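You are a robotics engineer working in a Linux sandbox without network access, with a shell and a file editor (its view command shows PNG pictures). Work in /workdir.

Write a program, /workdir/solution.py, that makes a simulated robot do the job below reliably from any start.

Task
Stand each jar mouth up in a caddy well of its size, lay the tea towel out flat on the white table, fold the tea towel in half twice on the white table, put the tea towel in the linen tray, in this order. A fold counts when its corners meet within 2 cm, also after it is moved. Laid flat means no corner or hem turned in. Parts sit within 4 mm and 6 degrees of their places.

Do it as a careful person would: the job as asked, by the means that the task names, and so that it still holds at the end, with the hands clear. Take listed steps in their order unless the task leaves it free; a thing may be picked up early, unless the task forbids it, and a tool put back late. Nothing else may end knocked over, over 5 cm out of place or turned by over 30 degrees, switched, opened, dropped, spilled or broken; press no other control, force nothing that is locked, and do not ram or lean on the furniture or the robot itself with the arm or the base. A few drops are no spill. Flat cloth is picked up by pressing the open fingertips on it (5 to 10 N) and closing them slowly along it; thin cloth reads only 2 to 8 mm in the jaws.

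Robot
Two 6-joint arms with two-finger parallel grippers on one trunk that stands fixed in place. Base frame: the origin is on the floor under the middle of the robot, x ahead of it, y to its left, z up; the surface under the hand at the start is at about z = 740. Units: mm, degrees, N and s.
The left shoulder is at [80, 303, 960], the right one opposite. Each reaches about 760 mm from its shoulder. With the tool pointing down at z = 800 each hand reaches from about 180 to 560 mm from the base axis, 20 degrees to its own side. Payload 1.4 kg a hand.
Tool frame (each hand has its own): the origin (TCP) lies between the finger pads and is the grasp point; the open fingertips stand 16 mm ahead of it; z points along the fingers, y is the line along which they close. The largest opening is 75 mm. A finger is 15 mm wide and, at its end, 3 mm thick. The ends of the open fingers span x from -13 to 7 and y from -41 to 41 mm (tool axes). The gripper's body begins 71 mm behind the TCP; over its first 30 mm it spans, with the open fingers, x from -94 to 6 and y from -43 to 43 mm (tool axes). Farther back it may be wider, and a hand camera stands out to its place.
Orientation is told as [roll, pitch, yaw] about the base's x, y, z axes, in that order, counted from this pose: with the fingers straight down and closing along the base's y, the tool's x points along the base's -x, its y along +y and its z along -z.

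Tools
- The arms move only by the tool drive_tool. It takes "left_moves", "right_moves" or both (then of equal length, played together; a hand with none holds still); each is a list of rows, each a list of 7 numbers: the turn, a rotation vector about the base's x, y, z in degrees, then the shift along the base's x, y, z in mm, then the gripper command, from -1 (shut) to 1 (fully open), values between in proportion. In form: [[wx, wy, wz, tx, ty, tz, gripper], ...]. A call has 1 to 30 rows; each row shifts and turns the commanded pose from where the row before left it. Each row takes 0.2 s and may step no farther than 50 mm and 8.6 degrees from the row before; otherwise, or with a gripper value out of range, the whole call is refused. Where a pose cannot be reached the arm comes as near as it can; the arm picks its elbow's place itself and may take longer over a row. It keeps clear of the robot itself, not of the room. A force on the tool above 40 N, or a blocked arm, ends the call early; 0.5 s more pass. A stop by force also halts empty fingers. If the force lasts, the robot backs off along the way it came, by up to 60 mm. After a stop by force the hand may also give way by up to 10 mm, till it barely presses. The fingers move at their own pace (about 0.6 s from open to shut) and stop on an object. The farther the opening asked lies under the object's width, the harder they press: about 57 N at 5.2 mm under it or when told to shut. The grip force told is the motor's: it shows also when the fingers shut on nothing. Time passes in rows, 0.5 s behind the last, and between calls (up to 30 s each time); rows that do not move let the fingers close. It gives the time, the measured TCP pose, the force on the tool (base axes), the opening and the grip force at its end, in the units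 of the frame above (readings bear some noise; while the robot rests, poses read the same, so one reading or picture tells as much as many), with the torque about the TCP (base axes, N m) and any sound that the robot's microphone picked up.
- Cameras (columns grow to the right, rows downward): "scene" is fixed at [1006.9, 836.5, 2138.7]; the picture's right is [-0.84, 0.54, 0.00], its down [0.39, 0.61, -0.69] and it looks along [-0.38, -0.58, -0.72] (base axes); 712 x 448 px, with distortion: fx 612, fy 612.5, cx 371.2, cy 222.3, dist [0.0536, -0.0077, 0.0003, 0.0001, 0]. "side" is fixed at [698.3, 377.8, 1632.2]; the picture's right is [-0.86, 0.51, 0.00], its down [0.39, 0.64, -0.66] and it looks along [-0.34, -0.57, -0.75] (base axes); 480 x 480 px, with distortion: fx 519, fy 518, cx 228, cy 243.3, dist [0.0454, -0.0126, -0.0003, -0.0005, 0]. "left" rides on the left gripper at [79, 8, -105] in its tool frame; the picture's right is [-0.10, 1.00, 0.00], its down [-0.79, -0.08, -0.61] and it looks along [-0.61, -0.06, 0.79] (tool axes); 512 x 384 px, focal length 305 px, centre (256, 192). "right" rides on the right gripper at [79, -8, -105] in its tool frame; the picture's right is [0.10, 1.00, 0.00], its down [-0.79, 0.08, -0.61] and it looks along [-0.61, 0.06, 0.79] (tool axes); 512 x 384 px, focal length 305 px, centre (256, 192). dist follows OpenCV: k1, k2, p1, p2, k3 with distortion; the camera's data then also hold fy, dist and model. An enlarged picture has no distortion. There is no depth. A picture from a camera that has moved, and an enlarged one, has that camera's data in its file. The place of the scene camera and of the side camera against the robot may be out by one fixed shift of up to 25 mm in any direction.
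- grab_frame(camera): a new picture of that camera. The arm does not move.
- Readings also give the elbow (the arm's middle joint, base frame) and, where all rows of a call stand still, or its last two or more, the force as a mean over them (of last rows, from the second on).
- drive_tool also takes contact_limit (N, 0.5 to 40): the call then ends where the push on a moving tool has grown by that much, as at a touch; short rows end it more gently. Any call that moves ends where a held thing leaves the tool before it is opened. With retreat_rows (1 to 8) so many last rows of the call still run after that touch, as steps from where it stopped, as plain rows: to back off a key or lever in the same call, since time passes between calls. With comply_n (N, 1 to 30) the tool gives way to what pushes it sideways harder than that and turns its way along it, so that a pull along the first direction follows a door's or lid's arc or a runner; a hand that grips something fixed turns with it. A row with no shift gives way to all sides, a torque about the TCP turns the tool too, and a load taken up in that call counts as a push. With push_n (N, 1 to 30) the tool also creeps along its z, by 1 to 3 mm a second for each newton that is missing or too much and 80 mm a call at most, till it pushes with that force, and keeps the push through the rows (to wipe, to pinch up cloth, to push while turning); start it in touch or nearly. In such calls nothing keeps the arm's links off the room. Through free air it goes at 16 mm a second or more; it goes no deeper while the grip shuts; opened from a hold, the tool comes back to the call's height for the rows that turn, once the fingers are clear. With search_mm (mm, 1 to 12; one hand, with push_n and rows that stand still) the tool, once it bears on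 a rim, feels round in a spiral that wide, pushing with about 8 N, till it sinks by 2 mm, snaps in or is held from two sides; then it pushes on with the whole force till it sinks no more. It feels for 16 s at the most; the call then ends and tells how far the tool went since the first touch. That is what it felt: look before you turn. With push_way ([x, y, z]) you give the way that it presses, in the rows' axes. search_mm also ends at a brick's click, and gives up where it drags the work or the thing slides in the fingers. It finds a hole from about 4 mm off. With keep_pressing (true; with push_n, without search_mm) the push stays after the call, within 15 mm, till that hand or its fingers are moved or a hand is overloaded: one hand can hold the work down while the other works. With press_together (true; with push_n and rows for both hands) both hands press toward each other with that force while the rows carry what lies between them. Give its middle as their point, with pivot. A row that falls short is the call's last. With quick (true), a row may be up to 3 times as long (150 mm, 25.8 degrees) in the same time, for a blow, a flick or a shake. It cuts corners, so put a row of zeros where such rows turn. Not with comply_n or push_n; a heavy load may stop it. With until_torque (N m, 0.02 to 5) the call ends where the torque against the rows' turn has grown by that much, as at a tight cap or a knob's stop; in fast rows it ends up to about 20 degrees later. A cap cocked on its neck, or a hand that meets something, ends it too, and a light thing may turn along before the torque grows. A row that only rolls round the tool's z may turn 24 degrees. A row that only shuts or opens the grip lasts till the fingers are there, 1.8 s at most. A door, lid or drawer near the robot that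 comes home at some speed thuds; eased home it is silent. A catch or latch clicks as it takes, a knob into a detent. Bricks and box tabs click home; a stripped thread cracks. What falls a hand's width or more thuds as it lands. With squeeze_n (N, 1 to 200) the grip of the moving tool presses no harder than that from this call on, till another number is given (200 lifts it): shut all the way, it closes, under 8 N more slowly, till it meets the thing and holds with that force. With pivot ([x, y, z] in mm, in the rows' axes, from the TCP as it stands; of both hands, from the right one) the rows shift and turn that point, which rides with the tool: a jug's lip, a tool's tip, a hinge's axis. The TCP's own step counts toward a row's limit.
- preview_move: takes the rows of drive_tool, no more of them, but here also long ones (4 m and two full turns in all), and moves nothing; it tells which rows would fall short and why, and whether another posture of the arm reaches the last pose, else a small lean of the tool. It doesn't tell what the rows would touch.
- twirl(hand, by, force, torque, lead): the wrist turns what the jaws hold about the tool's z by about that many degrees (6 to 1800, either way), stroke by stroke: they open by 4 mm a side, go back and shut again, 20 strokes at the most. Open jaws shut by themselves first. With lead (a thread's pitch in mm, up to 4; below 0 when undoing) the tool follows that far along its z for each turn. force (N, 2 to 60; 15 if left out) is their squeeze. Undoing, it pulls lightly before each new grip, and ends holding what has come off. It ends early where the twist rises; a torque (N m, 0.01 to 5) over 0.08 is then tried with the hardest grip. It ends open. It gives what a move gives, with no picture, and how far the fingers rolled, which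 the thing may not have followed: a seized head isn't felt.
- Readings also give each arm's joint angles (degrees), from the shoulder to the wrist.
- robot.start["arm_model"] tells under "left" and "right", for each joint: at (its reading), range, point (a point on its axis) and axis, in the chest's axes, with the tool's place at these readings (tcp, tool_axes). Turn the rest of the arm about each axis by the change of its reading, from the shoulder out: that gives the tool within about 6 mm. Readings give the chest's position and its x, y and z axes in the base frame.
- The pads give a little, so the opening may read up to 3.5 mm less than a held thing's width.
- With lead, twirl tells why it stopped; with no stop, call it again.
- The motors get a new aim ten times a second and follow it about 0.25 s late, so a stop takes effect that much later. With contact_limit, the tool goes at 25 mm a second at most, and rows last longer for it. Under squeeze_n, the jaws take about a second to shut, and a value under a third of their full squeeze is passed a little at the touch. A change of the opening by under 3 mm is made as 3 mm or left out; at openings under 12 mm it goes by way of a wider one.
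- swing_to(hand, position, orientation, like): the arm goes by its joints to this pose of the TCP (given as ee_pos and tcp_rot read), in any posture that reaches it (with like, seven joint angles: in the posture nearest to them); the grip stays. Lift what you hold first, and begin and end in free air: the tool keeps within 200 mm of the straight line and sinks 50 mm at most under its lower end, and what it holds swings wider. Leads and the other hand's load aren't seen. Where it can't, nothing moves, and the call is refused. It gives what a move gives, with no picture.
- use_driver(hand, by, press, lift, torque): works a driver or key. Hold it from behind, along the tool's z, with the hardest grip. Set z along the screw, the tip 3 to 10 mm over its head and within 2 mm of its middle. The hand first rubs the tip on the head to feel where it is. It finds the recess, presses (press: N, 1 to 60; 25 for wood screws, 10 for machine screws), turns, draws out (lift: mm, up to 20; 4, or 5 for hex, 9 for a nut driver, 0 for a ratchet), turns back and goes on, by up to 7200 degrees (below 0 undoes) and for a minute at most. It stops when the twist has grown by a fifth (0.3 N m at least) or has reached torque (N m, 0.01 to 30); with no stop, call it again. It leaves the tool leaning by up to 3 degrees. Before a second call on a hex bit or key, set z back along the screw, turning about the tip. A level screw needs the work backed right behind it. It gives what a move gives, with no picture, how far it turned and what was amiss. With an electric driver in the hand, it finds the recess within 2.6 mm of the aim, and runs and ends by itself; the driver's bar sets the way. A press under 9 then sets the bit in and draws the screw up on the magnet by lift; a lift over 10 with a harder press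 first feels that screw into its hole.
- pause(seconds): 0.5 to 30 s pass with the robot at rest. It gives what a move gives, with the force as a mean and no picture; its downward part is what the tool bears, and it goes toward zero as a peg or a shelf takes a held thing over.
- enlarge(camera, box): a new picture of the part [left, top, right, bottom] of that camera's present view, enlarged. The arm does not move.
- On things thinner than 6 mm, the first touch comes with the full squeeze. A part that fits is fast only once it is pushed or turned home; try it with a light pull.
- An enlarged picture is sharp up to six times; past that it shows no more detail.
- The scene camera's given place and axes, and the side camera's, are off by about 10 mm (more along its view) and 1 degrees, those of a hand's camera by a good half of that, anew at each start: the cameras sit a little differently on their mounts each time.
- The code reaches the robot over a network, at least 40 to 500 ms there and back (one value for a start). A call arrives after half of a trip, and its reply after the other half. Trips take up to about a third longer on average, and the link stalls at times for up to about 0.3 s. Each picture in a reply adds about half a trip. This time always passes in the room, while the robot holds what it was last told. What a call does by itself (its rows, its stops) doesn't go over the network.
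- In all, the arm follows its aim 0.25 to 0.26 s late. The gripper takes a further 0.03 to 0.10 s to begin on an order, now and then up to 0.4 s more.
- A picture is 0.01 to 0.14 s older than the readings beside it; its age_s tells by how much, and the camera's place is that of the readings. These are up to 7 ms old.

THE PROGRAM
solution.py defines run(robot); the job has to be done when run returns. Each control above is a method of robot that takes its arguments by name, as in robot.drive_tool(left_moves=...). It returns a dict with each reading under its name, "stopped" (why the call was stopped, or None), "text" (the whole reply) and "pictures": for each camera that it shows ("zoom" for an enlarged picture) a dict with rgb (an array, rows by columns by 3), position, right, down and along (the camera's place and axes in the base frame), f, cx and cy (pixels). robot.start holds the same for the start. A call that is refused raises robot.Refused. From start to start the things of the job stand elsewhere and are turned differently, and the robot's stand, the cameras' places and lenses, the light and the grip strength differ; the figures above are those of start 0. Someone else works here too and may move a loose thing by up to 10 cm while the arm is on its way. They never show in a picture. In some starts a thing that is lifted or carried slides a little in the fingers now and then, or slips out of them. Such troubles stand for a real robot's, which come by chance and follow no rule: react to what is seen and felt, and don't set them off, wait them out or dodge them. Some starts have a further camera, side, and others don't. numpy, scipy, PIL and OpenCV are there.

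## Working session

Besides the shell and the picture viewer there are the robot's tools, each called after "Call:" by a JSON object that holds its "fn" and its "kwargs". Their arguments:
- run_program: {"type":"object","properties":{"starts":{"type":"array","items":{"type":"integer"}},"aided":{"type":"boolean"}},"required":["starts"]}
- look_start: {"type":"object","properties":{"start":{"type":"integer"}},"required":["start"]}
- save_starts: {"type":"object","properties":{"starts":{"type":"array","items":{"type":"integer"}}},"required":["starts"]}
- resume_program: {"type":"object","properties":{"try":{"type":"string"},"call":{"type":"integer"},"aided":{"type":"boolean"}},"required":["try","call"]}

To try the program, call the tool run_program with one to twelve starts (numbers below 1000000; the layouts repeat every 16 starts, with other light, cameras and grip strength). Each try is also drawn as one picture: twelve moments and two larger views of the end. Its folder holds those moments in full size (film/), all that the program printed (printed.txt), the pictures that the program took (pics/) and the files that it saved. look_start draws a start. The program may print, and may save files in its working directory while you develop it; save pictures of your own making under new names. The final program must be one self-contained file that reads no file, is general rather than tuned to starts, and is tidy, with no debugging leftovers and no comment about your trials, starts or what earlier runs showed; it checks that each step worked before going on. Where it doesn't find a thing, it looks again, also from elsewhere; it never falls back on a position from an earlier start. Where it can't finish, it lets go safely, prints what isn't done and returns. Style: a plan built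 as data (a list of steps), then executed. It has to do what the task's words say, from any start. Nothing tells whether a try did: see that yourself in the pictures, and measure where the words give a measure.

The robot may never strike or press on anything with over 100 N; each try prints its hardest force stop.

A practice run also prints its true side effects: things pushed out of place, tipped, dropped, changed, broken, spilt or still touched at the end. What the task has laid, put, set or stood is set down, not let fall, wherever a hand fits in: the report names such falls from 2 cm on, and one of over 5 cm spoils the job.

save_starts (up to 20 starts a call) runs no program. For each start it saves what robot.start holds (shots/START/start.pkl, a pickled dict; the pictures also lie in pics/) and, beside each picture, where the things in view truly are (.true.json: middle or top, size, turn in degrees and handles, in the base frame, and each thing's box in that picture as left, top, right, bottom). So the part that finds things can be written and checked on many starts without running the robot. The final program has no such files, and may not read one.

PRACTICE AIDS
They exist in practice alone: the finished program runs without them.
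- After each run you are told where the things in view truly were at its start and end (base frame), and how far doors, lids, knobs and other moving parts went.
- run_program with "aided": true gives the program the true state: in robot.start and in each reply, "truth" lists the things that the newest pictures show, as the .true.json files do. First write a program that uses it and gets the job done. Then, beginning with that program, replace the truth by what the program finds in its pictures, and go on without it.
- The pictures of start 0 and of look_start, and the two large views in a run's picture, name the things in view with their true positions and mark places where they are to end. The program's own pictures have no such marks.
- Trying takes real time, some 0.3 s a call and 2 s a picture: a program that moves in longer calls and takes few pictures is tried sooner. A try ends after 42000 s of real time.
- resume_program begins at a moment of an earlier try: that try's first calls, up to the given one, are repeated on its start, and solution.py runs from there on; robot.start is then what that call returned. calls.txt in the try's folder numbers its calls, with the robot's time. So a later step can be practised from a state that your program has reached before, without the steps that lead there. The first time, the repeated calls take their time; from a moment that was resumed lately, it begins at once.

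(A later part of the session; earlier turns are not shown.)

```bash
cd /workdir; cat src/74_towel_steps.py; cat runs/065_start1/out.txt | cut -c1-400
```

```text
# -------------------------------------------------------------- spreading, folding and putting away

GRIP_ALONG, GRIP_INWARD, CREASE_ROLL, SLIDE_LAG = 31.0, 13.0, 2.5, 7 * DEG
HEM_GATHERED, HEM_GAIN, COMB = 48.0, 22.0, (30.0, 12.0)


def reach_cost(room, arm, points):
    """Roughly how awkward it is for a hand to work at some points."""
    radius = norm((points - arm.base)[..., :2])
    free = [room.free_space(at_height(points, z)) - needed for z, needed in ((TABLE_Z + 50, 25), (TRUNK_BOTTOM + 25, 35))]
    return 3 * np.exp(-np.min([*free, (625 - radius) / 3, (radius - 190) / 2], axis=0).clip(min=-200) / 15)


def working_cost(room, arms, points):
    """Roughly how awkward it is for one or two hands to work at their points at the same time."""
    cost = sum(reach_cost(room, arm, spots) for arm, spots in zip(arms, points))
    if len(arms) == 2:
        forearms = ([(spots + share * (arm.base - spots))[..., :2] for share in (0, 0.22, 0.45)]
                    for arm, spots in zip(arms, points))
        cost += 3 * np.exp((140 - np.min([norm(a - b) for a, b in itertools.product(*forearms)], axis=0)) / 35)
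        line, middle = points[0] - points[1], (points[0] + points[1]) / 2
        best_line = np.pi / 2 - 0.7 * bearing(middle)
        cost += (wrap(bearing(line) - best_line, np.pi) * 600 / (norm(line) + 1)) ** 2
    return cost


def towing_cost(room, edges, ways):
    """How far from straight the way into the tray is for an edge of the towel that faces some way."""
    ahead = at_height(room.tray.middle - edges, 0.0)
    bends = wrap(bearing(ahead) - bearing(ways)), wrap(bearing(ahead) - bearing(room.tray.axes[:, 1]), np.pi)
    return 8 * np.square(bends).sum(axis=0) + norm(ahead) / 300


def best_places(room, outline, facing, cost_of, count=5):
    """Poses (cost, middle, axes) for a shape on the table: clear of all else, and little turned.

    The outline is given in the shape's own axes, which now have the heading `facing`. `cost_of`
    is handed a function that places such points in all poses, and gives the further cost of each.
    """
    middles, axes = table_points(room.table, 20), turn_about(2, np.arange(0, 360, 10) * DEG)
    middles = middles[room.open_table(middles) > 70]

    def placed(points):
        return middles[:, None, None] + at_height(points, 0.0) @ np.swapaxes(axes, 1, 2)

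    costs = 3 * np.exp((12 - room.open_table(placed(outline)).min(axis=-1)) / 15)
    costs += 1.5 * wrap(bearing(axes[..., 0]) - facing) ** 2 + cost_of(placed)
    for _ in range(count if len(middles) else 0):
        spot, turn = np.unravel_index(costs.argmin(), costs.shape)
        yield costs[spot, turn], middles[spot], axes[turn]
        costs[np.outer(norm(middles - middles[spot]) < 50, axes[:, :, 0] @ axes[turn, :, 0] > 0.9)] = np.inf


def laying_track(start, end, way, hang, kind):
    """Lifts cloth that hangs this far clear of the table, halts there, then trails it down taut along `way`."""
    heights = [hang + 20, hang - 6, *kind.drop + (hang - kind.drop) * np.array([0.78, 0.45, 0.04, 0])]
    descent = end - np.outer([1, 0.94, 0.6, 0.32, 0.1, 0], (hang + kind.drag) * way) + np.outer(heights, UP)
    rise = np.array([[0, 0], [0.02, 0.12], [0.22, 0.45], [0.58, 0.8], [1, 1]])
    return np.vstack([start + (descent[0] - start) * rise[:, [0, 0, 1]], descent])


def round_shoulder(arm, track):
    """The track with its rise bent round an arm's shoulder, and the angle by which the arm swivels."""
    ends, track = at_height(track[[0, TOP]] - arm.base, 0.0), track.copy()
    swivels, radii = (np.interp([0.28, 0.62], (0, 1), values) for values in (bearing(ends), norm(ends)))
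    track[2:TOP] = at_height(arm.base + heading(swivels) * np.maximum(radii, 390)[:, None], track[2:TOP, 2] + 30)
    return track, np.diff(bearing(ends))[0]


def laying_pulls(arms, grips, outwards, along, track, way, span=None):
    """The pulls that take a held line along a track and turn it across `way`, and a cost for crossed arms."""
    track, swivel = round_shoulder(arms[0], track) if len(arms) == 1 else (track, 0.0)
    places, turn = (grips - grips.mean(axis=0)) @ along, swivel + wrap(bearing(left_of(way)) - bearing(along) - swivel)
    parted = places * span / np.ptp(places) if span else places
    turns, is_past_top = np.interp(np.arange(len(track)), [1, TOP], [0, turn]), np.arange(len(track)) > TOP
    line = heading(bearing(along) + turns)
    pulls = [Pull(arm, track + line * np.where(is_past_top, late, early)[:, None], bearing(outward) + turns,
                  (12 if span else 28) * way + 6 * np.sign(late) * line[-1] + 11 * UP)
             for arm, outward, early, late in zip(arms, outwards, places, parted)]
    return pulls, np.exp(5 * (line @ unit(arms[0].base - arms[-1].base)).max())


def lays(station, grips, outwards, along, size, kind, span=None):
    """Ways to pinch the towel at some points, lift it and lay it on the table with the held line leading.

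    The cloth comes to lie left of that line, which runs `along`, and is expected to have this size,
    along the line and across it. With a `span`, two hands pull it taut and part by that much at most.
    """
    room, front, options = station.room, size[1] / 2, []
    hang = np.hypot(size[1], size[0] / 2 * (len(grips) == 1)) - (18 if kind is MIDDLE_PINCH else GRIP_INWARD)
    ahead, behind = max(0.3 * kind.drag, 0), max(0.7 * kind.drag, -60)
    outline = rectangle_outline((front + (ahead + behind) / 2, size[0] / 2), 0, 40, None, 0).points + [(ahead - behind) / 2, 0, 0]

    def cost_of(arms, placed):
        stops = np.array([front, -front, front - hang - kind.drag])
        sides = np.linspace(-0.5, 0.5, len(arms)) * (span or np.ptp(grips @ along))
        cost = working_cost(room, arms, [placed([(x, y) for x in stops]) for y in sides]).sum(axis=-1)
        ends = placed([(front - 15, 0), (15 - front, 0)])
        if kind is not MIDDLE_PINCH and (size[0] > size[1] or len(arms) == 1):
            cost += 2 * working_cost(room, station.arms, [ends, ends[..., ::-1, :]]).min(axis=-1)
        return cost

    for arms in itertools.permutations(station.arms, len(grips)):
        for placing, middle, axes in best_places(room, outline, bearing(along) - np.pi / 2, partial(cost_of, arms)):
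            way = axes[:, 0]
            track = laying_track(grips.mean(axis=0), middle + (front - 18) * way, way, hang, kind)
            pulls, crossing = laying_pulls(arms, grips, outwards, along, track, way, span)
            options.append((working_cost(room, arms, grips) + placing + crossing, pulls, kind, bool(span)))
    return options


def corner_grip(towel, end, along, inward):
    """Where to pinch the corner from which a hem runs `along`."""
    x, y = np.array([along, inward]) @ (towel.points - end).T
    across = y[(abs(x - GRIP_ALONG) < 8) & (y > -25)].min(initial=25) + GRIP_INWARD
    return end + across * inward + along * (x[(abs(y - across) < 6) & (x > -25)].min(initial=25) + GRIP_ALONG)


def hem_spreads(station, towel, start, end, kind):
    along = unit(end - start)
    grips = np.array([corner_grip(towel, point, way * along, left_of(along)) for point, way in ((start, 1), (end, -1))])
    size = (TOWEL_LENGTH, TOWEL_WIDTH) if norm(end - start) > TOWEL_WIDTH + 15 else (TOWEL_WIDTH, TOWEL_LENGTH)
    return lays(station, grips, (-along, along), unit(grips[1] - grips[0]), size, kind, size[0] - 2 * GRIP_ALONG + 25)


def tip_spreads(station, towel, tips, kind):
    """Ways to stretch the towel between two of its tips or, by one tip, to bring it within reach of both hands."""
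    outwards = np.array([unit(tip - towel.points[norm(towel.points - tip) < 70].mean(axis=0)) for tip in tips])
    grips = tips - (GRIP_ALONG + 5) * outwards
    if len(tips) == 1:
        return lays(station, grips, outwards, left_of(outwards[0]), (TOWEL_WIDTH / 2, TOWEL_LENGTH), kind)
    return [option for order in ([0, 1], [1, 0]) for option in lays(
        station, grips[order], outwards[order], unit(grips[order[1]] - grips[order[0]]),
        (TOWEL_LENGTH + 50, TOWEL_WIDTH), kind, TOWEL_LENGTH + 45)]


def spreads(station, towel, held, peeling=False):
    """Lists of ways to open the towel, the most promising first; none takes it just where it was last held."""
    def is_new(*points):
        return any(norm(held - point).min(initial=1e3) > 75 for point in points)

    for drag, hem in itertools.product((CORNER_PINCH.drag, 20, -70), sorted(towel.hems(), key=lambda hem: hem.flaw)):
        if hem.alignment > 0.28 and 220 < norm(hem.end - hem.start) < 1.05 * TOWEL_LENGTH and is_new(hem.start, hem.end):
            yield hem_spreads(station, towel, hem.start, hem.end, replace(PEELING_PINCH if peeling else CORNER_PINCH, drag=drag))
    pairs = sorted(itertools.combinations(towel.tips(), 2), key=lambda pair: -norm(pair[0] - pair[1]))
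    for tips in [pair for pair in pairs if is_new(*pair)][:3] + [[tip] for tip in towel.tips()]:
        yield tip_spreads(station, towel, np.array(tips), PEELING_PINCH if peeling else TIP_PINCH)


def folds(station, towel, pale):
    """Ways to halve the flat towel: lifted by its middle line and pulled taut, it hangs and lies down folded."""
    options, sides = [], side_lengths(towel.corners)
    for side in np.argsort(sides)[:2]:
        first, second, third, fourth = np.roll(towel.corners, -side, axis=0)
        ends = np.array([first + fourth, second + third]) / 2
        along = unit(ends[1] - ends[0])
        inwards, across = np.array([along, -along]), left_of(along)
        grips = ends + 18 * inwards + CREASE_ROLL * across
        marks = [Patch(at_height(end - 5 * CHECK * across, CLOTH_Z), np.array([across, inward]), pale, (5 * CHECK, 26))
                 for end, inward in zip(ends, inwards)]
        for option in lays(station, grips, [across] * 2, along, (sides[side], sides[side - 1] / 2), MIDDLE_PINCH, sides[side] - 14):
            for pull, mark in zip(option[1], marks):
                pull.marks = (mark,)
            options.append(option)
    return options


def arc_track(start, end, drop):
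    angles = np.array([0, 12, 35, 62, 90, 118, 142, 163, 180]) * DEG
    heights = 0.36 * norm(end - start) * np.sin(angles) + drop * angles / np.pi
    return start + np.outer((1 - np.cos(angles)) / 2, end - start) + np.outer(heights, UP)


def turnovers(station, towel, pale, closed_side):
    """Ways to take one end of the halved towel over onto the other, by its open and its closed corner."""
    options, kind = [], DOUBLE_HEM_PINCH
    for side in np.argsort(side_lengths(towel.corners))[:2]:
        corners = np.roll(towel.corners, -side, axis=0)
        near, far = corners[[[0, 1], [3, 2]]][:, np.argsort(corners[:2] @ closed_side)]
        way = unit((far - near).sum(axis=0))
        inward = left_of(way) * np.sign(left_of(way) @ closed_side)
        insets = np.outer([16, -24], inward)
        tracks = [arc_track(start + HEM_GATHERED * way, end - (HEM_GATHERED + HEM_GAIN) * way, kind.drop)
                  for start, end in zip(near + insets, far + insets)]
        tracks[1][TOP + 1:] += 14 * inward
        mark = Patch(at_height(near[0], CLOTH_Z + 2), np.array([way, inward]), pale)
        marks = [(mark, Patch(at_height(far[0], CLOTH_Z + 2), np.array([-way, inward]), pale, (16, 26))),
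                 (replace(mark, spot=(26, TOWEL_LENGTH / 2 - 65)),)]
        for arms in itertools.permutations(station.arms):
            pulls = [Pull(arm, track, np.full(len(track), bearing(-way)), COMB[0] * way + COMB[1] * UP, its_marks)
                     for arm, track, its_marks in zip(arms, tracks, marks)]
            crossing = np.exp(5 * inward @ unit(arms[0].base - arms[1].base))
            options.append((working_cost(station.room, arms, [track[[0, -1]] for track in tracks]).sum() + crossing, pulls, kind, True))
    return options


def slides(station, towel, reach):
    """Ways to slide and turn the towel to where both hands can work at its long sides, `reach` either way of their middles."""
    room, options, sides = station.room, [], np.roll(towel.corners, -1, axis=0) - towel.corners
    middle, facing, shares = towel.corners.mean(axis=0), bearing(max(sides, key=norm)), np.linspace(0, 1, 6)
    half = np.array([norm(sides).max(), norm(sides).min()]) / 2
    outline = rectangle_outline(half, 0, 40, None, 0).points

    def cost_of(placed):
        spots = [placed([(-reach, y), (reach, y)]) for y in (half[1] - 20, 20 - half[1])]
        return 2 * np.min([working_cost(room, arms, spots).sum(axis=-1) for arms in itertools.permutations(station.arms)], axis=0)

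    for placing, goal, axes in best_places(room, outline, facing, cost_of, 10):
        turn = wrap(bearing(axes[:, 0]) - facing)
        turns, middles = shares * (turn + np.clip(turn, -SLIDE_LAG, SLIDE_LAG)), middle + np.outer(shares, goal - middle)
        swept = middles[:, None] + outline @ np.swapaxes(turn_about(2, facing + turns), 1, 2)
        placing += 3 * np.exp(-room.open_table(swept).min() / 10)
        for angle in np.arange(0, 360, 15) * DEG:
            radius = ((half - 25) / (abs(heading(angle - facing)[:2]) + 1e-6)).min()
            spokes = heading(angle + turns) * (radius + 5 * (shares > 0))[:, None]
            tracks = [middles + spokes, middles - spokes]
            pulls = [Pull(arm, track, bearing(spokes[0]) + np.pi / 2 + 0.5 * (turns + turns.mean()), 10 * UP)
                     for arm, track in zip(station.arms, tracks)]
            crossing = np.exp(-5 * unit(spokes)[:, 1].min())
            options.append((placing + crossing + working_cost(room, station.arms, tracks).max(), pulls, RESTING_TOUCH))
    return sorted(options, key=lambda option: option[0])[:60]


def stowings(station, towel, closed_side):
    """Ways to tow the folded towel over the rim into the tray, by the middle of the crease on one side."""
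    room, options = station.room, []
    middles = (towel.corners + np.roll(towel.corners, -1, axis=0)) / 2
    edge = middles[(unit(middles - towel.middle) @ closed_side).argmax()]
    outward, half = unit(edge - middles.mean(axis=0)), norm(edge - middles.mean(axis=0))
    grip = edge - GRIP_ALONG * outward + (room.tray.outside(edge) < 0) * (TRAY_FLOOR - TABLE_Z) * UP
    shares, heights = [0, 0.04, 0.11, 0.27, 0.46, 0.64, 0.79, 0.91, 1], [0, 12, 30, 47, 47, 46, 40, 30, TOWING_PINCH.drop]
    for arm, quarter in itertools.product(station.arms, range(4)):
        way = heading(room.tray.place[2] + quarter * np.pi / 2)
        end = at_height(room.tray.middle, TRAY_FLOOR) + (half - GRIP_ALONG + 10) * way
        curve = CubicHermiteSpline([0, 1], [grip, end], norm(end - grip) * np.array([outward, way]))
        turn = wrap(bearing(way) - bearing(outward))
        headings = bearing(outward) + np.interp(shares, [0.05, 0.7], [0, turn])
        pull = Pull(arm, curve(shares) + np.outer(heights, UP), headings, 5 * way + 10 * UP)
        cost = reach_cost(room, arm, pull.track[[0, -1]]).sum() + 8 * turn ** 2 + 4 * (quarter % 2 == 0)
        options.append((cost, [pull], TOWING_PINCH))
    return options


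@dataclass
class Shape:
    """The least and the greatest short and long sides of an oblong, and how ragged it may be."""
    least: tuple
    most: tuple
    raggedness: float

    def fits(self, towel):
        return (towel.sides > self.least).all() and (towel.sides < self.most).all() and towel.raggedness < self.raggedness


FLAT = Shape((299, 377), (325, 404), 16)
HALVED = Shape((175, 295), (203, 325), 18)
QUARTERED = Shape((125, 165), (175, 215), 22)


class TowelWork:
    """The steps with the towel. After each haul it is looked at anew.

    `pale` is the way that the pale hems of its uppermost layer face, `creases` those of its creases.
    """

    def __init__(self, station):
        self.station, self.held = station, np.zeros((0, 3))
        self.pale, self.creases = np.zeros(3), []

    @cached_property
    def towel(self):
        return see_towel(self.station, self.station.room.towel)

    def haul(self, choices):
        """Carries out the best haul from the first list of ways that has a feasible one."""
        station, towel = self.station, self.towel
        haul = next(filter(None, (best_haul(station, options) for options in choices)), None)
        del self.towel
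        if not haul:
            raise Trouble("the tea towel is out of reach")
        self.held, station.room.towel = np.zeros((0, 3)), table_points(station.room.table)[:, :2]
        try:
            haul.run(towel)
        except Trouble:
            station.let_go()
            return
        self.held = at_height([pull.track[-1] for pull in haul.pulls], TABLE_Z)
        tracks = [pull.track[min(TOP + 2, len(pull.track) - 2):] for pull in haul.pulls]
        station.room.towel = surroundings(np.linspace(tracks[0], tracks[-1], 6), 70)[:, :2]
        self.pale, *self.creases = [self.pale, *self.creases] @ turn_about(2, haul.turn).T
        way = unit(at_height(sum(pull.sweep for pull in haul.pulls), 0.0))
        if haul.kind is MIDDLE_PINCH:
            self.creases = [way]
        elif haul.kind is DOUBLE_HEM_PINCH:
            self.pale, self.creases = -self.pale, [self.creases[0], -way]

    def spread(self):
        best_area = self.towel.area if len(self.held) else 0.0
        for _ in range(10):
            if FLAT.fits(self.towel):
                return
            peeling = self.towel.area < min(1.05 * best_area, 0.7 * TOWEL_AREA)
            best_area = 0.0 if peeling else self.towel.area
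            self.haul(spreads(self.station, self.towel, self.held, peeling))
        if not FLAT.fits(self.towel):
            raise Trouble("the tea towel does not come to lie flat")

    def fold(self, before, after, ways, reach):
        """Folds the towel in one of the `ways`; where it lies awkwardly for that, it is slid round first."""
        for attempt in range(4):
            if before.fits(self.towel):
                options = ways()
                easy = [option for option in options if option[0] < 9 * (1 + attempt)]
                self.haul(choice() for choice in (easy.copy, partial(slides, self.station, self.towel, reach), options.copy))
        if not after.fits(self.towel):
            raise Trouble("the corners of the fold do not meet")

    def halve(self):
        def ways():
            self.pale = self.towel.pale_way()
            return folds(self.station, self.towel, self.pale)

        self.fold(FLAT, HALVED, ways, 0.0)

    def quarter(self):
        self.fold(HALVED, QUARTERED, lambda: turnovers(self.station, self.towel, self.pale, self.creases[0]), TOWEL_WIDTH / 2 - HEM_GATHERED)

    def stow(self):
        station, room = self.station, self.station.room
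        for _ in range(4):
            locate_tray(station, station.overlook(station.arms, room.tray.middle + square_steps(240, 60)))
            self.haul([stowings(station, self.towel, self.creases[1])])
            locate_tray(station, self.towel.views)
            if not QUARTERED.fits(self.towel):
                raise Trouble("the folds have come apart")
            if room.tray.outside(self.towel.outline).max() < 0:
                return
        raise Trouble("the tea towel does not lie within the tray")


[2 794s r2 c0] VARIANT 0
[8 801s r10 c2] see_towel ('t008', 'area 0.50 seen 1.00 rag 11', 'sides', array([190., 310., 194., 314.]), 'err', array([ 7.,  1.,  3., 11.]))
[8 801s r12 c4] c4.0 gap31 r [306 -46]>[359 -61] l [293  60]>[359  71]
[19 831s r81 c5] pinch ([array([-5., 21.,  8.]), array([ -6., -23.,  10.])], ([[291, -58, 8], [288, -60, 17], [598, -85, 3], [603, -75, 1]], [10, 11, 312, 311, 308, 315], [(2.0, 60), (4.3, 12)]))
[22 836s r108 c5] top 111 [[263, -45, 305], [256, -47, 310], [298, -134, 116], [289, -103, 84]] [9, 45, 230, 217, 212, 235]
[23 840s r121 c5] taut 133 [('l', array([279.,  72., 319.]), 18, -19, -2, 2.0, 60), ('r', array([279., -61., 319.]), 18, -19, 1, 4.3, 10)] [[263, -55, 308], [256, -57, 313], [302, -131, 115], [289, -104, 85]] [9, 42, 230, 216, 211, 235]
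[25 844s r143 c5] back [[490, -55, 191], [483, -57, 196], [503, -134, 5], [455, -94, 1]] [9, 63, 197, 207, 202, 201]
[26 849s r166 c5] look [[423, -59, 109], [417, -60, 116], [509, -135, 5], [457, -93, 1]] [9, 67, 118, 162, 155, 126]
[28 849s r168 c5] shift [120.  -0.  -0.]
[31 861s r218 c5] laid [('l', array([476.,  71.,  30.]), 18, 0, 1, 2.0, 60), ('r', array([478., -62.,  30.]), 3, 0, 0, 4.3, 10)] [[462, -58, 29], [458, -59, 37], [510, -135, 5], [457, -94, 1]] [9, 67, 46, 97, 93, 50]
[34 866s r228 c5] free [[469, -81, 2], [463, -87, 3], [510, -135, 5], [457, -94, 1]] [9, 67, 18, 67, 68, 9]
[34 866s r228 c5]     local [[6, -18, -1], [12, -12, 0], [-36, 35, 2], [18, -5, -2]]
[40 875s r236 c5] END maxrss 284
```

```bash
cd /workdir; cd dev; python3 t41.py 065 0 400 2>&1 | cut -c1-260 | head -60; cat kit3.py; sed -n 1,200p kit4.py | grep -n "^def \|^class "
```

```text
Traceback (most recent call last):
  File "/workdir/dev/t41.py", line 7, in <module>
    L=lg.load(run,False)
  File "/workdir/dev/lg.py", line 6, in load
    with open(f'/workdir/runs/{run}/log.pk','rb') as f:
         ~~~~^^^^^^^^^^^^^^^^^^^^^^^^^^^^^^^^^^^^
FileNotFoundError: [Errno 2] No such file or directory: '/workdir/runs/065/log.pk'
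def local(c,way): return ((c-c.mean(0))@np.array([way,left_of(way),UP]).T).round().astype(int).tolist()
def gaps(c):
    d=norm(c[:,None]-c); return [int(round(d[i,j])) for i,j in ((0,1),(3,2),(0,3),(1,2),(0,2),(1,3))]
def state(st):
    c=towel_truth(st,SPY); return (c-[0,0,740]).round().astype(int).tolist(),gaps(c),[(a.width,round(a.grip_force)) for a in st.arms]
def watch_work(st,filming=True):
    """logging around the real code"""
    def seen(tw,*a,**k):
        tw.tag='t%03d'%SPY.n; c=towel_truth(st,SPY) if SPY.truth else None; draw_towel(st,tw,tw.tag+'.png',c); st.last_towel=tw
        return tw.tag,'area %.2f seen %.2f rag %.0f'%(tw.area/TOWEL_AREA,tw.share_seen,tw.raggedness),'sides',side_lengths(tw.corners).round(),'err',SPY.truth and norm(tw.corners[:,None,:2]-c[:,:2]).min(0).round()
    trace('see_towel',seen)
    trace('best_haul',lambda h,st_,o,*a:(show_haul(h),[k for k,v in globals().items() if v is h.kind],round(min(x[0] for x in o),1)) if h else ...)
    old=Haul.sight
    def sight(h,arm,mark,reach=15):
        v=st.look(st.cameras[arm.name]); m,s=mark.locate(v,reach); c=towel_truth(st,SPY); k=norm(c-mark.corner).argmin()
        say('sight',arm.name,round(float(m),2),s[:2].round(1),'true',(c[np.argsort(norm(c-mark.corner))[:2]]-mark.corner)[:,:2].round().tolist()); return s*(m>.6)
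    Haul.sight=sight
    def shot(h,label,fixed=()):
        if filming and h.kind is not RESTING_TOUCH: film(st,surroundings(at_height(np.mean([p.track[-1] for p in h.pulls],0),TABLE_Z),130),[p.arm.name+'!' for p in h.pulls[:1]]+list(fixed),label)
    trace('pinch',lambda r,h:(shot(h,'shut'),[(p.arm.tip-p.arm.tip_at(h.paths[p.arm][SUBSTEPS])).round() for p in h.pulls],state(st))[1:],Haul)
    for C in (Haul,Turnover): trace('carry',lambda r,h:(shot(h,'laid'),[(p.arm.tip-p.arm.tip_at(h.paths[p.arm][-2*SUBSTEPS-1])).round() for p in h.pulls],state(st))[1:],C)
    def done(r,h,t):
        shot(h,'free',['scene']); way=unit(at_height(h.pulls[0].sweep,0.)+1e-6); return state(st),local(towel_truth(st,SPY),way) if h.kind in (DOUBLE_HEM_PINCH,TOWING_PINCH) else ''
    for C in (Haul,Slide): trace('run',done,C)
    trace('send',lambda r,*a,**k:r or ...,Rig)
def lenient():
    FLAT.least=(285,365); FLAT.raggedness=20; HALVED.least,HALVED.most,HALVED.raggedness=(170,285),(215,335),25
    QUARTERED.least,QUARTERED.most,QUARTERED.raggedness=(110,140),(200,240),40
def hands(st): return [(a.name[0],(a.tip-[0,0,740]).round(1),round(float(abs(a.pose[1][2,1])/DEG),1),round(float(np.arcsin(a.pose[1][2,0])/DEG)),a.force.round(),SPY.last[a.name+'_torque'],a.width,a.grip_force) for a in st.arms]
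def take_over(robot,path):
    st=restore(robot,path)
    for a in st.arms: a.take(robot.start); a.opening=a.width; st.rig.resync(a)
    return st
def stepwise(st):
    old=Rig.send
    def send(rig,aims,openings=None,**o):
        if openings is None or len(openings)!=5: return old(rig,aims,openings,**o)
        say('pressed',hands(st))
        for k in range(5):
            f=old(rig,{a:q[k:k+1] for a,q in aims.items()},openings[k:k+1]); say('  row',k,hands(st),state(st)[0],(f or '')[:80])
            if f: return f
    Rig.send=send
3:class Doubling(Haul):
26:def second_folds(station, corners, pale, closed_side, roll=0, leading=None):
41:def best_of(C,st,options,enough=3):
48:def true_box(st,tw):
54:def loc(st,way,label):
56:def second_fold(st,h,tw):
62:def nudge(st,pins,way,stroke,opening=44):
73:def true_sight(st,top=(1,2)):
78:def hem_overs(station,corners,pale,closed_side,kind,s,gain,comb,insets=(16,24),end=None):
94:def hem_over(st,h,tw,pictures=True):
98:def soft_gather(h,arms):
119:def zoom(st,arm,label,box=(150,90,360,250),cols=5):
123:def filmout(name='film1.png',cols=5):
125:def variant():
127:def inward_of(pull):
129:def tilt_release(h,opening=40):
135:def light_gather(force):
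143:def stop_gather(h,arms,lift=4,loose=18):
161:def rear_release(h,opening=50):
```

View /workdir/runs/065_start1/film1.png

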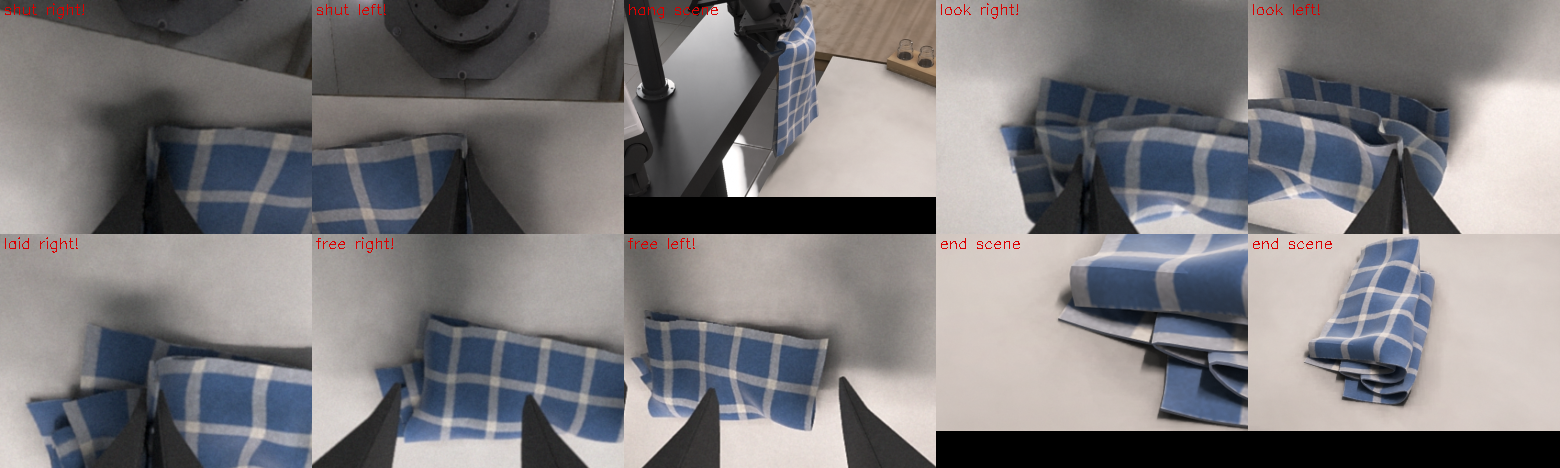

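```bash
cd /workdir/dev; sed -i "s/np.array(t\[0\]\['own_corners'\])\[:,:2\].astype(int).ravel()/(np.array(t[0]['own_corners'])-[0,0,740]).astype(int).ravel()/" t41.py; python3 t41.py 065_start1 0 400 2>&1 | cut -c1-260 | head -60; cat kit.py kit2.py; sed -n 41,61p kit4.py; sed -n 119,128p kit4.py; grep -n "def film" -A22 *.py | head -60
```

```text
0 [273.  109.3 387.1] c-32.1 [ 0  0 -2] 13.7 0.1| [323.4  41.1 331.2] c20.0 [2 2 2] 13.7 0.1| [ 295  -99    1  294 -107    1  603  -91    5  607  -83    1] 
1 [273.  109.  386.8] c-32.1 [ 0 -1  0] 13.7 0.1| [323.3  41.1 331.2] c20.0 [3 2 0] 13.7 0.0| [ 295  -99    1  294 -107    1  603  -91    5  607  -83    1] 
2 [273.  109.  386.8] c-32.1 [2 0 0] 13.7 0.0| [323.9  40.9 330.8] c20.0 [1 0 0] 13.7 0.1| [ 295  -99    1  294 -107    1  603  -91    5  607  -83    1] 
3 [261.4 151.8 306.3] c-14.3 [2 0 2] 13.7 0.3| [324.1  40.8 330.8] c20.0 [0 0 0] 13.7 0.0| [ 295  -99    1  294 -107    1  603  -91    5  607  -83    1] 
5 [261.3 151.8 306.1] c-14.3 [1 0 1] 13.7 0.0| [ 187.  -272.9  304.7] c-8.0 [0 2 2] 13.7 0.0| [ 295  -99    1  294 -107    1  603  -91    5  607  -83    1] 
9 [154.5 437.8 286.8] c0.5 [2 1 2] 13.7 0.1| [ 186.7 -273.   304. ] c-7.9 [1 0 2] 13.7 0.1| [ 295  -99    1  294 -107    1  603  -91    5  607  -83    1] 
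10 [154.  437.9 286.5] c0.5 [2 1 2] 13.7 0.0| [309.7 -78.6  68.3] c3.3 [-1 -2  0] 64.4 0.0| [ 295  -99    1  294 -107    1  603  -91    5  607  -83    1] 
11 [291.6  91.9  69.5] c-3.5 [-2  2  1] 64.0 0.1| [310.5 -78.1  68.4] c3.3 [-3 -2  1] 64.4 0.1| [ 295  -99    1  294 -107    1  603  -91    5  607  -83    1] 
14 [288.   93.6  18. ] c-2.9 [ 4 -2 -1] 64.0 0.0| [311.5 -75.9  21.5] c3.6 [1 0 1] 64.4 0.1| [ 295  -99    1  294 -107    1  603  -91    5  607  -83    1] 
15 [287.3  94.2   0.5] c-2.6 [ 2  0 12] 64.0 0.1| [311.5 -77.8   0.1] c3.0 [-1  0 10] 64.4 0.1| [ 294  -99    1  293 -108    1  603  -91    5  607  -83    1] 
16 [287.2  70.9   0.4] c-4.0 [-1  5 11] 20.3 0.1| [309.5 -62.8   0.2] c3.8 [-1 -4 11] 17.9 0.1| [291 -81   1 288 -81   7 599 -92   6 603 -85   1] 
17 [287.1  70.6   0.4] c-4.0 [-1  4 12] 20.3 0.1| [308.6 -60.8   0.1] c3.9 [ 2 -3 12] 17.6 0.2| [290 -77   1 287 -77   7 598 -93   6 602 -85   1] 
18 [285.7  69.8   1. ] c-3.5 [ 0  3 13] 2.0 60.1| [307.6 -56.7   0.2] c4.5 [-1 -3 11] 5.1 14.2| [288 -64   2 285 -65  11 595 -95   3 600 -86   1] 
19 [283.5  69.1  10.4] c-3.1 [ 1  1 -2] 2.0 60.1| [305.5 -57.7   7.5] c4.2 [ 0  0 -1] 4.3 11.5| [288 -65   8 285 -67  17 594 -95   3 599 -85   1] 
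22 [277.7  58.3 315.6] c-30.9 [ 0  0 -2] 2.0 59.9| [279.7 -51.5 315.8] c17.2 [ 0 -2 -1] 4.3 10.7| [ 260  -51  305  253  -53  310  294 -141  116  285 -110   84] 
23 [279.4  71.5 319.5] c-18.0 [ 0  1 -2] 2.0 60.0| [279.4 -60.7 318.9] c17.8 [1 1 1] 4.3 10.5| [ 260  -61  308  253  -63  313  298 -138  115  285 -111   85] 
25 [506.6  70.2 198.2] c-17.9 [-4  1 -2] 2.0 59.7| [504.7 -62.1 197.9] c17.5 [-5 -2 -2] 4.3 10.7| [ 487  -64  191  480  -66  196  499 -143    5  451 -103    1] 
26 [438.6  71.7 113.7] c-17.8 [ 4 -1  0] 2.0 59.9| [439.6 -62.  115.4] c3.3 [4 2 0] 4.3 10.6| [ 420  -67  109  414  -68  116  505 -144    5  453 -102    1] 
29 [506.9  69.   70.1] c-17.8 [ 5 -1  0] 2.0 60.1| [508.  -60.1  71.8] c6.1 [-6 -3 -1] 4.3 10.2| [ 490  -68   69  485  -69   77  505 -144    5  453 -103    1] 
30 [476.   70.7  30.5] c-17.9 [-6  2  0] 2.0 60.1| [478.4 -63.   25.5] c2.9 [6 3 0] 4.3 10.2| [ 459  -68   23  454  -69   32  506 -144    5  453 -103    1] 
31 [476.2  70.7  30. ] c-17.9 [-6  2  1] 2.0 59.6| [478.3 -61.8  30.3] c3.3 [5 2 0] 4.3 10.2| [ 459  -67   29  455  -68   37  506 -144    5  453 -103    1] 
33 [476.2  71.3  29.8] c-17.9 [-4  2  1] 64.0 0.0| [478.8 -62.1  29.9] c3.3 [-1 -1  0] 63.6 0.2| [ 465  -90    2  459  -96    3  506 -144    5  453 -103    1] 
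34 [463.2  78.7 107.3] c-17.7 [ 0  0 -1] 64.0 0.2| [463.9 -67.9 101.7] c2.8 [-2 -2 -1] 63.6 0.0| [ 465  -90    2  459  -96    3  506 -144    5  453 -103    1] 
37 [157.1 434.8 286.1] c0.1 [2 1 2] 64.0 0.0| [463.7 -67.8 102.1] c2.8 [-3 -2  0] 63.6 0.0| [ 465  -90    2  459  -96    3  506 -144    5  453 -103    1] 
38 [156.7 434.8 285.8] c0.2 [1 0 1] 64.0 0.1| [ 154.5 -438.3  287.3] c-0.6 [2 0 1] 63.6 0.1| [ 465  -90    2  459  -96    3  506 -144    5  453 -103    1] 
FILM=[]
def film(st,around,cams,label='',name='film1.png',cols=5):
    for c in cams:
        v=st.look(st.cameras[c.strip('!')]) if c.endswith('!') else st.look(st.cameras[c],around)
        im=np.zeros((234,312,3),np.uint8)
        if v:
            x=v.rgb[0:255,86:426] if c.endswith('!') else v.rgb; x=(255*(v.rgb[85:220,166:346]/255.)**.65).astype(np.uint8) if c.endswith('!!') else x; k=min(312/x.shape[1],234/x.shape[0]); x=cv2.resize(x,None,fx=k,fy=k,interpolation=cv2.INTER_AREA if k<1 else cv2.INTER_CUBIC)[:234,:312]; im[:x.shape[0],:x.shape[1]]=x[...,::-1]
        cv2.putText(im,f'{label} {c}',(3,14),0,.5,(0,0,220),1); FILM.append(im)
    r=FILM+[0*FILM[0]]*(-len(FILM)%cols); cv2.imwrite(name,np.vstack([np.hstack(r[i:i+cols]) for i in range(0,len(r),cols)]))
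def tell(st,label,*a): say(label,*a,state(st),SPY.known['tea towel'].get('lies_open'),SPY.known['tea towel'].get('top_z')); return towel_truth(st,SPY)
def corners(st): return at_height(towel_truth(st,SPY),TABLE_Z)
def closeups(st,points,label):
    for p in points:
        a=st.arms[int(p[1]<0)]; vs=st.overlook([a],at_height(p,TABLE_Z)+square_steps(50,50),enlarged=True)
        for v in vs:
            im=np.zeros((234,312,3),np.uint8); k=min(312/v.rgb.shape[1],234/v.rgb.shape[0]); x=cv2.resize(v.rgb,None,fx=k,fy=k,interpolation=cv2.INTER_AREA)[:234,:312]; im[:x.shape[0],:x.shape[1]]=x[...,::-1]; cv2.putText(im,label,(3,14),0,.5,(0,0,220),1); FILM.append(im)
    film(st,None,[])
def best_of(C,st,options,enough=3):
    found=[]
    for cost,pulls,kind,*rest in sorted(options,key=lambda o:o[0]):
        h=C(st,pulls,kind,*rest)
        if h.cost<1e3: found.append((cost+h.cost,h))
        if len(found)==enough: break
    h=min(found,key=lambda o:o[0])[1]; say(show_haul(h)); return h
def true_box(st,tw):
    c=corners(st); q=tw.corners.copy()
    for k in range(4):
        d=norm(c-q[k])
        if d.min()<25: q[k]=c[d<25].mean(0); q[k,1]=c[d<25][:,1].min()
    return q
def loc(st,way,label):
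    c=tell(st,label); say('    local',local(c,way)); return c
def second_fold(st,h,tw):
    around=surroundings(np.array([p.track[k] for p in h.pulls for k in (0,-1)]),110); way=unit(at_height(sum(p.sweep for p in h.pulls),0.))
    h.approach(tw); h.pinch()
    top=(TOP+1)*SUBSTEPS; h.advance(2*SUBSTEPS,top); h.stretch(top,top+SUBSTEPS); loc(st,way,'taut')
    h.advance(top+SUBSTEPS,-2*SUBSTEPS-1); st.rig.settle({a:p[-2*SUBSTEPS-1] for a,p in h.paths.items()},within=6,tries=1); say(hands(st)); loc(st,way,'laid'); film(st,around,['left!','right!'],'laid')
    h.release(); c=loc(st,way,'free'); film(st,around,['left!','right!','scene'],'free'); return c,way
def zoom(st,arm,label,box=(150,90,360,250),cols=5):
    v=st.rig.call('enlarge',camera=arm.name,box=list(box))['pictures']['zoom']['rgb']; x=(255*(cv2.resize(v,(312,234),interpolation=cv2.INTER_AREA)/255.)**.7).astype(np.uint8)[...,::-1].copy()
    cv2.putText(x,label,(3,14),0,.5,(0,0,220),1); FILM.append(x); film(st,None,[],cols=cols)
    if 0: pass
def filmout(name='film1.png',cols=5):
    r=FILM+[0*FILM[0]]*(-len(FILM)%cols); cv2.imwrite(name,np.vstack([np.hstack(r[i:i+cols]) for i in range(0,len(r),cols)]))
def variant():
    n=int(open('/tmp/variant').read()); open('/tmp/variant','w').write(str(n+1)); say('VARIANT',n); return n
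def inward_of(pull):
    y=pull.arm.pose[1][:,1]; return -y*np.sign(y@heading(pull.outward[0]))
kit.py:2:def film(st,around,cams,label='',name='film1.png',cols=5):
kit.py-3-    for c in cams:
kit.py-4-        v=st.look(st.cameras[c.strip('!')]) if c.endswith('!') else st.look(st.cameras[c],around)
kit.py-5-        im=np.zeros((234,312,3),np.uint8)
kit.py-6-        if v:
kit.py-7-            x=v.rgb[0:255,86:426] if c.endswith('!') else v.rgb; x=(255*(v.rgb[85:220,166:346]/255.)**.65).astype(np.uint8) if c.endswith('!!') else x; k=min(312/x.shape[1],234/x.shape[0]); x=cv2.resize(x,None,fx=k,fy=k,interpolation=cv2.INTER_AREA if k<1 else cv2.INTER_CUBIC)[:234,:312]; im[:x.shape[0],:x.shape[1]]=x[...,::-1]
kit.py-8-        cv2.putText(im,f'{label} {c}',(3,14),0,.5,(0,0,220),1); FILM.append(im)
kit.py-9-    r=FILM+[0*FILM[0]]*(-len(FILM)%cols); cv2.imwrite(name,np.vstack([np.hstack(r[i:i+cols]) for i in range(0,len(r),cols)]))
kit.py-10-def tell(st,label,*a): say(label,*a,state(st),SPY.known['tea towel'].get('lies_open'),SPY.known['tea towel'].get('top_z')); return towel_truth(st,SPY)
--
kit4.py:123:def filmout(name='film1.png',cols=5):
kit4.py-124-    r=FILM+[0*FILM[0]]*(-len(FILM)%cols); cv2.imwrite(name,np.vstack([np.hstack(r[i:i+cols]) for i in range(0,len(r),cols)]))
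kit4.py-125-def variant():
kit4.py-126-    n=int(open('/tmp/variant').read()); open('/tmp/variant','w').write(str(n+1)); say('VARIANT',n); return n
kit4.py-127-def inward_of(pull):
kit4.py-128-    y=pull.arm.pose[1][:,1]; return -y*np.sign(y@heading(pull.outward[0]))
kit4.py-129-def tilt_release(h,opening=40):
kit4.py-130-    rig=h.rig; shift={p.arm:-inward_of(p)*(opening-p.arm.width)/2 for p in h.pulls}
kit4.py-131-    aims={a:a.aim+np.outer([.4,.8,1,1],a.shift_tip(a.joints,s)-a.joints) for a,s in shift.items()}
kit4.py-132-    with suppress(Slip): rig.send(aims,np.array([.4,.8,1,1])*opening)
kit4.py-133-    say('opened',hands(h.station),state(h.station)[0]); film(h.station,None,[p.arm.name+'!' for p in h.pulls],'open')
kit4.py-134-    rig.follow({a:a.shift_tip(p[-2*SUBSTEPS:],shift[a]) for a,p in h.paths.items()},speed=.3)
kit4.py-135-def light_gather(force):
kit4.py-136-    old=Haul.gather
kit4.py-137-    def gather(h,arms):
kit4.py-138-        h.rig.set_jaws({a:a.opening for a in arms},squeeze_n=force) if 0 else None
kit4.py-139-        send=Rig.send
kit4.py-140-        Rig.send=lambda rig,aims,openings=None,**o:send(rig,aims,openings,**({'squeeze_n':force} if openings is not None and openings[-1]==0 else {}))
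kit4.py-141-        old(h,arms); Rig.send=send
kit4.py-142-    Haul.gather=gather
kit4.py-143-def stop_gather(h,arms,lift=4,loose=18):
kit4.py-144-    rig,kind,aims,st=h.rig,h.kind,{},h.station
kit4.py-145-    say('pressed',hands(st))
--
tw.py:26:def film_hauls(robot,st,name='hauls.png'):
tw.py-27-    """hand pictures after pinch, carry, release of each haul; also saves the state"""
tw.py-28-    rows=[]
tw.py-29-    def shots(h): return [cv2.resize(st.look(st.cameras[a.name]).rgb[0:280,86:426,::-1],(262,216)) if a in h.paths else np.zeros((216,262,3),np.uint8) for a in st.arms]
tw.py-30-    def out():
tw.py-31-        cv2.imwrite(name,np.vstack([np.hstack(r+[0*r[0]]*(6-len(r))) for r in rows]))
tw.py-32-    def pinched(r,h):
tw.py-33-        rows.append(shots(h)); out(); draw_towel(st,st.last_towel,st.last_towel.tag+'h.png',towel_truth(st,robot),h); return show_haul(h),[(p.arm.width,p.arm.grip_force,(p.arm.tip-p.track[0]).round()) for p in h.pulls]
tw.py-34-    def carried(r,h):
tw.py-35-        rows[-1]+=shots(h); out(); return [(p.arm.width,(p.arm.tip-p.track[-1]).round()) for p in h.pulls],towel_truth(st,robot).round().astype(int).tolist()
tw.py-36-    def released(r,h):
tw.py-37-        rows[-1]+=shots(h); out(); return towel_truth(st,robot).round().astype(int).tolist(),robot.known['tea towel'].get('lies_open')
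tw.py-38-    trace('pinch',pinched,Haul); trace('carry',carried,Haul); trace('release',released,Haul)
tw.py-39-    trace('follow',lambda r,rig,paths,*a,**k:[(a.name[0],(a.tip-a.tip_at(p[-1])).round(1),float(a.force[2])) for a,p in paths.items()] if k.get('press') else ...,Rig)
tw.py-40-    trace('send',lambda r,rig,aims,op=None:... if op is None else [(a.name[0],a.width,a.grip_force) for a in aims],Rig)
tw.py-41-    trace('advance',lambda r,h,a,b,*s,**k:(round(h.span(b)),round(norm(st.arms[0].tip-st.arms[1].tip)),[x.width for x in st.arms]) if len(h.paths)>1 and a==b else ...,Haul)
tw.py-42-def slow_film(robot,st,h,name,cam='scene'):
tw.py-43-    """runs a haul point by point with a picture from a fixed camera at each"""
tw.py-44-    pts=np.vstack([p.track for p in h.pulls]+[st.last_towel.outline]); ims=[]
tw.py-45-    def shot():
tw.py-46-        v=st.look(st.cameras[cam],surroundings(pts,25)); a=list(h.paths)[0]; w=st.look(st.cameras[a.name])
tw.py-47-        im=np.zeros((640,400,3),np.uint8); k=min(400/v.rgb.shape[1],340/v.rgb.shape[0]); x=cv2.resize(v.rgb,None,fx=k,fy=k,interpolation=cv2.INTER_AREA); im[:x.shape[0],:x.shape[1]]=x[:340,:400]; im[340:]=cv2.resize(w.rgb,(400,300))
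tw.py-48-        ims.append(im[...,::-1]); r=ims+[0*im]*(-len(ims)%4); cv2.imwrite(name,np.vstack([np.hstack(r[i:i+4]) for i in range(0,len(r),4)])); say('   ',a.tip.round(),towel_truth(st,robot).round().astype(int).tolist())
```

```bash
cd /workdir/dev; cat > /tmp/t.py <<'E'
import sys; sys.path.insert(0,'/workdir/dev')
from lg import *
import numpy as np, cv2
L=load('065_start1',True)
for i,(n,k,r) in enumerate(L):
    for c,p in r.get('pictures',{}).items():
        print(i,n,k if n!='drive_tool' else '',c,np.round(p['position']),np.round(p['right'],2),np.round(p['down'],2),p['f'],None if p.get('rgb') is None else np.shape(p['rgb']))
E
python3 /tmp/t.py | cut -c1-220; cat lg.py
```

```text
0 start {} zoom [ 665.  788. 1541.] [-0.97  0.25  0.  ] [ 0.17  0.67 -0.72] 920.1 (480, 480, 3)
4 grab_frame {'camera': 'left'} left [ 142.  178. 1131.] [ 0.1   0.96 -0.26] [0.55 0.17 0.82] 304.7 (384, 512, 3)
6 grab_frame {'camera': 'right'} right [  87. -353. 1115.] [-0.7   0.7  -0.16] [0.21 0.42 0.88] 304.7 (384, 512, 3)
7 enlarge {'camera': 'scene', 'box': [239, 103, 563, 423]} zoom [  703. -1073.  1755.] [0.96 0.29 0.  ] [ 0.2  -0.67 -0.71] 779.4 (449, 712, 3)
8 grab_frame {'camera': 'side'} side [ 665.  788. 1541.] [-0.97  0.25  0.  ] [ 0.17  0.67 -0.72] 533.3 (480, 480, 3)
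12 enlarge {'camera': 'scene', 'box': [304, 158, 484, 260]} zoom [  703. -1073.  1755.] [0.96 0.29 0.  ] [ 0.2  -0.67 -0.71] 2186.9 (449, 712, 3)
13 enlarge {'camera': 'side', 'box': [124, 174, 359, 311]} zoom [ 665.  788. 1541.] [-0.97  0.25  0.  ] [ 0.17  0.67 -0.72] 1091.5 (480, 480, 3)
20 grab_frame {'camera': 'right'} right [255. -86. 885.] [-0.2   0.97  0.1 ] [0.89 0.14 0.44] 304.7 (384, 512, 3)
21 grab_frame {'camera': 'left'} left [251.  75. 899.] [-0.07  0.99 -0.12] [0.96 0.1  0.26] 304.7 (384, 512, 3)
24 enlarge {'camera': 'scene', 'box': [285, 60, 377, 227]} zoom [  703. -1073.  1755.] [0.96 0.29 0.  ] [ 0.2  -0.67 -0.71] 1492.0 (449, 712, 3)
27 grab_frame {'camera': 'right'} right [340. -80. 964.] [-0.09  1.    0.04] [0.69 0.03 0.73] 304.7 (384, 512, 3)
28 grab_frame {'camera': 'left'} left [337. 105. 959.] [ 0.08  0.94 -0.34] [0.68 0.2  0.7 ] 304.7 (384, 512, 3)
32 grab_frame {'camera': 'right'} right [399. -80. 896.] [-0.08  0.99  0.06] [0.8  0.03 0.6 ] 304.7 (384, 512, 3)
35 grab_frame {'camera': 'right'} right [386. -86. 969.] [-0.09  0.99  0.06] [0.81 0.04 0.59] 304.7 (384, 512, 3)
36 grab_frame {'camera': 'left'} left [384. 119. 970.] [ 0.07  0.93 -0.35] [0.8  0.16 0.57] 304.7 (384, 512, 3)
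39 enlarge {'camera': 'scene', 'box': [376, 216, 419, 247]} zoom [  703. -1073.  1755.] [0.96 0.29 0.  ] [ 0.2  -0.67 -0.71] 8004.9 (449, 712, 3)
40 enlarge {'camera': 'scene', 'box': [377, 176, 491, 258]} zoom [  703. -1073.  1755.] [0.96 0.29 0.  ] [ 0.2  -0.67 -0.71] 3025.8 (449, 712, 3)
import pickle,cv2,numpy as np,glob,sys
sys.path.insert(0,'/workdir/dev')
np.set_printoptions(precision=2,suppress=True,linewidth=200)
def load(run,decode=True):
    out=[]
    with open(f'/workdir/runs/{run}/log.pk','rb') as f:
        while True:
            try: n,k,r=pickle.load(f)
            except EOFError: break
            if decode:
                for p in r['pictures'].values(): p['rgb']=cv2.imdecode(p['rgb'],1)
            out.append((n,k,r))
    return out
def state(run):
    import sol
    S=pickle.load(open(f'/workdir/runs/{run}/state.pk','rb'))
    for vs in S[1:]:
        for v in vs:
            if not hasattr(v,'filled'): v.filled=(v.rgb.max(2)>0).astype(np.uint8) if not v.camera.arm else np.ones(v.rgb.shape[:2],np.uint8)
            v.refresh()
    return S
def to_mine(st,n):
    """rigid map truth->my frame from the caddy"""
    import truth,sol
    c=truth.things(n%16)[0]; T=sol.Landmark.caddy([*c['centre'][:2],np.radians(c['yaw']+90)])
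    a=sol.bearing(st.room.caddy.middle)-sol.bearing(T.middle); R=sol.turn_about(2,a); d=st.room.caddy.middle-R@T.middle
    return lambda p:R@np.array(p,float)+d, a
ALL=[0,1,2,3,4,5,6,8,10,11,13,15]
def logviews(run,st):
    """all pictures of a run as Views under st's calibration"""
    import sol
    out={}
    for i,(n,k,r) in enumerate(load(run)):
        if 'left_ee_pos' in r:
            for a in st.arms:
                old=a.read; a.take(r); a.sense=np.where(abs(a.read-old)>0.002,np.sign(a.read-old),a.sense)
        if n in('grab_frame','enlarge'): out[i]=sol.View(st.cameras[k['camera']],list(r['pictures'].values())[0],st.arms); out[i].truth=r.get('truth')
    return out
```

```bash
cd /workdir/dev; cat > /tmp/t.py <<'E'
import sys; sys.path.insert(0,'/workdir/dev')
from lg import *
import numpy as np, cv2
L=load('065_start1',True)
ims=[]
for i in (24,27,40):
    n,k,r=L[i]; p=list(r['pictures'].values())[0]; im=p['rgb'].copy()
    t=[t for t in r.get('truth',[]) if t['name']=='tea towel'][0]
    for j,c in enumerate(t['own_corners']):
        d=np.array(c)-p['position']; u=(p['cx']+p['f']*(d@p['right'])/(d@p['along']),p['cy']+p['f']*(d@p['down'])/(d@p['along']))
        cv2.circle(im,(int(u[0]),int(u[1])),4,(255,0,0),1); cv2.putText(im,str(j),(int(u[0])+5,int(u[1])),0,.5,(255,0,0),1)
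    if i==24: print({k:v for k,v in t.items()})
    im=im[:,im.max((0,2))>0]
    ims.append(cv2.resize(im,None,fx=640/im.shape[0],fy=640/im.shape[0]))
cv2.imwrite('/workdir/view/a.png',np.hstack(ims)[...,::-1])
E
python3 /tmp/t.py | cut -c1-1200
```

```text
{'name': 'tea towel', 'centre': [307.0, -19.0, 974.0], 'corners': [[299.0, -138.0, 854.0], [299.0, -138.0, 854.0], [319.0, 67.0, 925.0], [257.0, 65.0, 1062.0]], 'top_z': 1086.0, 'own_corners': [[260.0, -61.0, 1048.0], [253.0, -63.0, 1053.0], [299.0, -138.0, 854.0], [285.0, -110.0, 825.0]], 'lies_open': 0.11}
```

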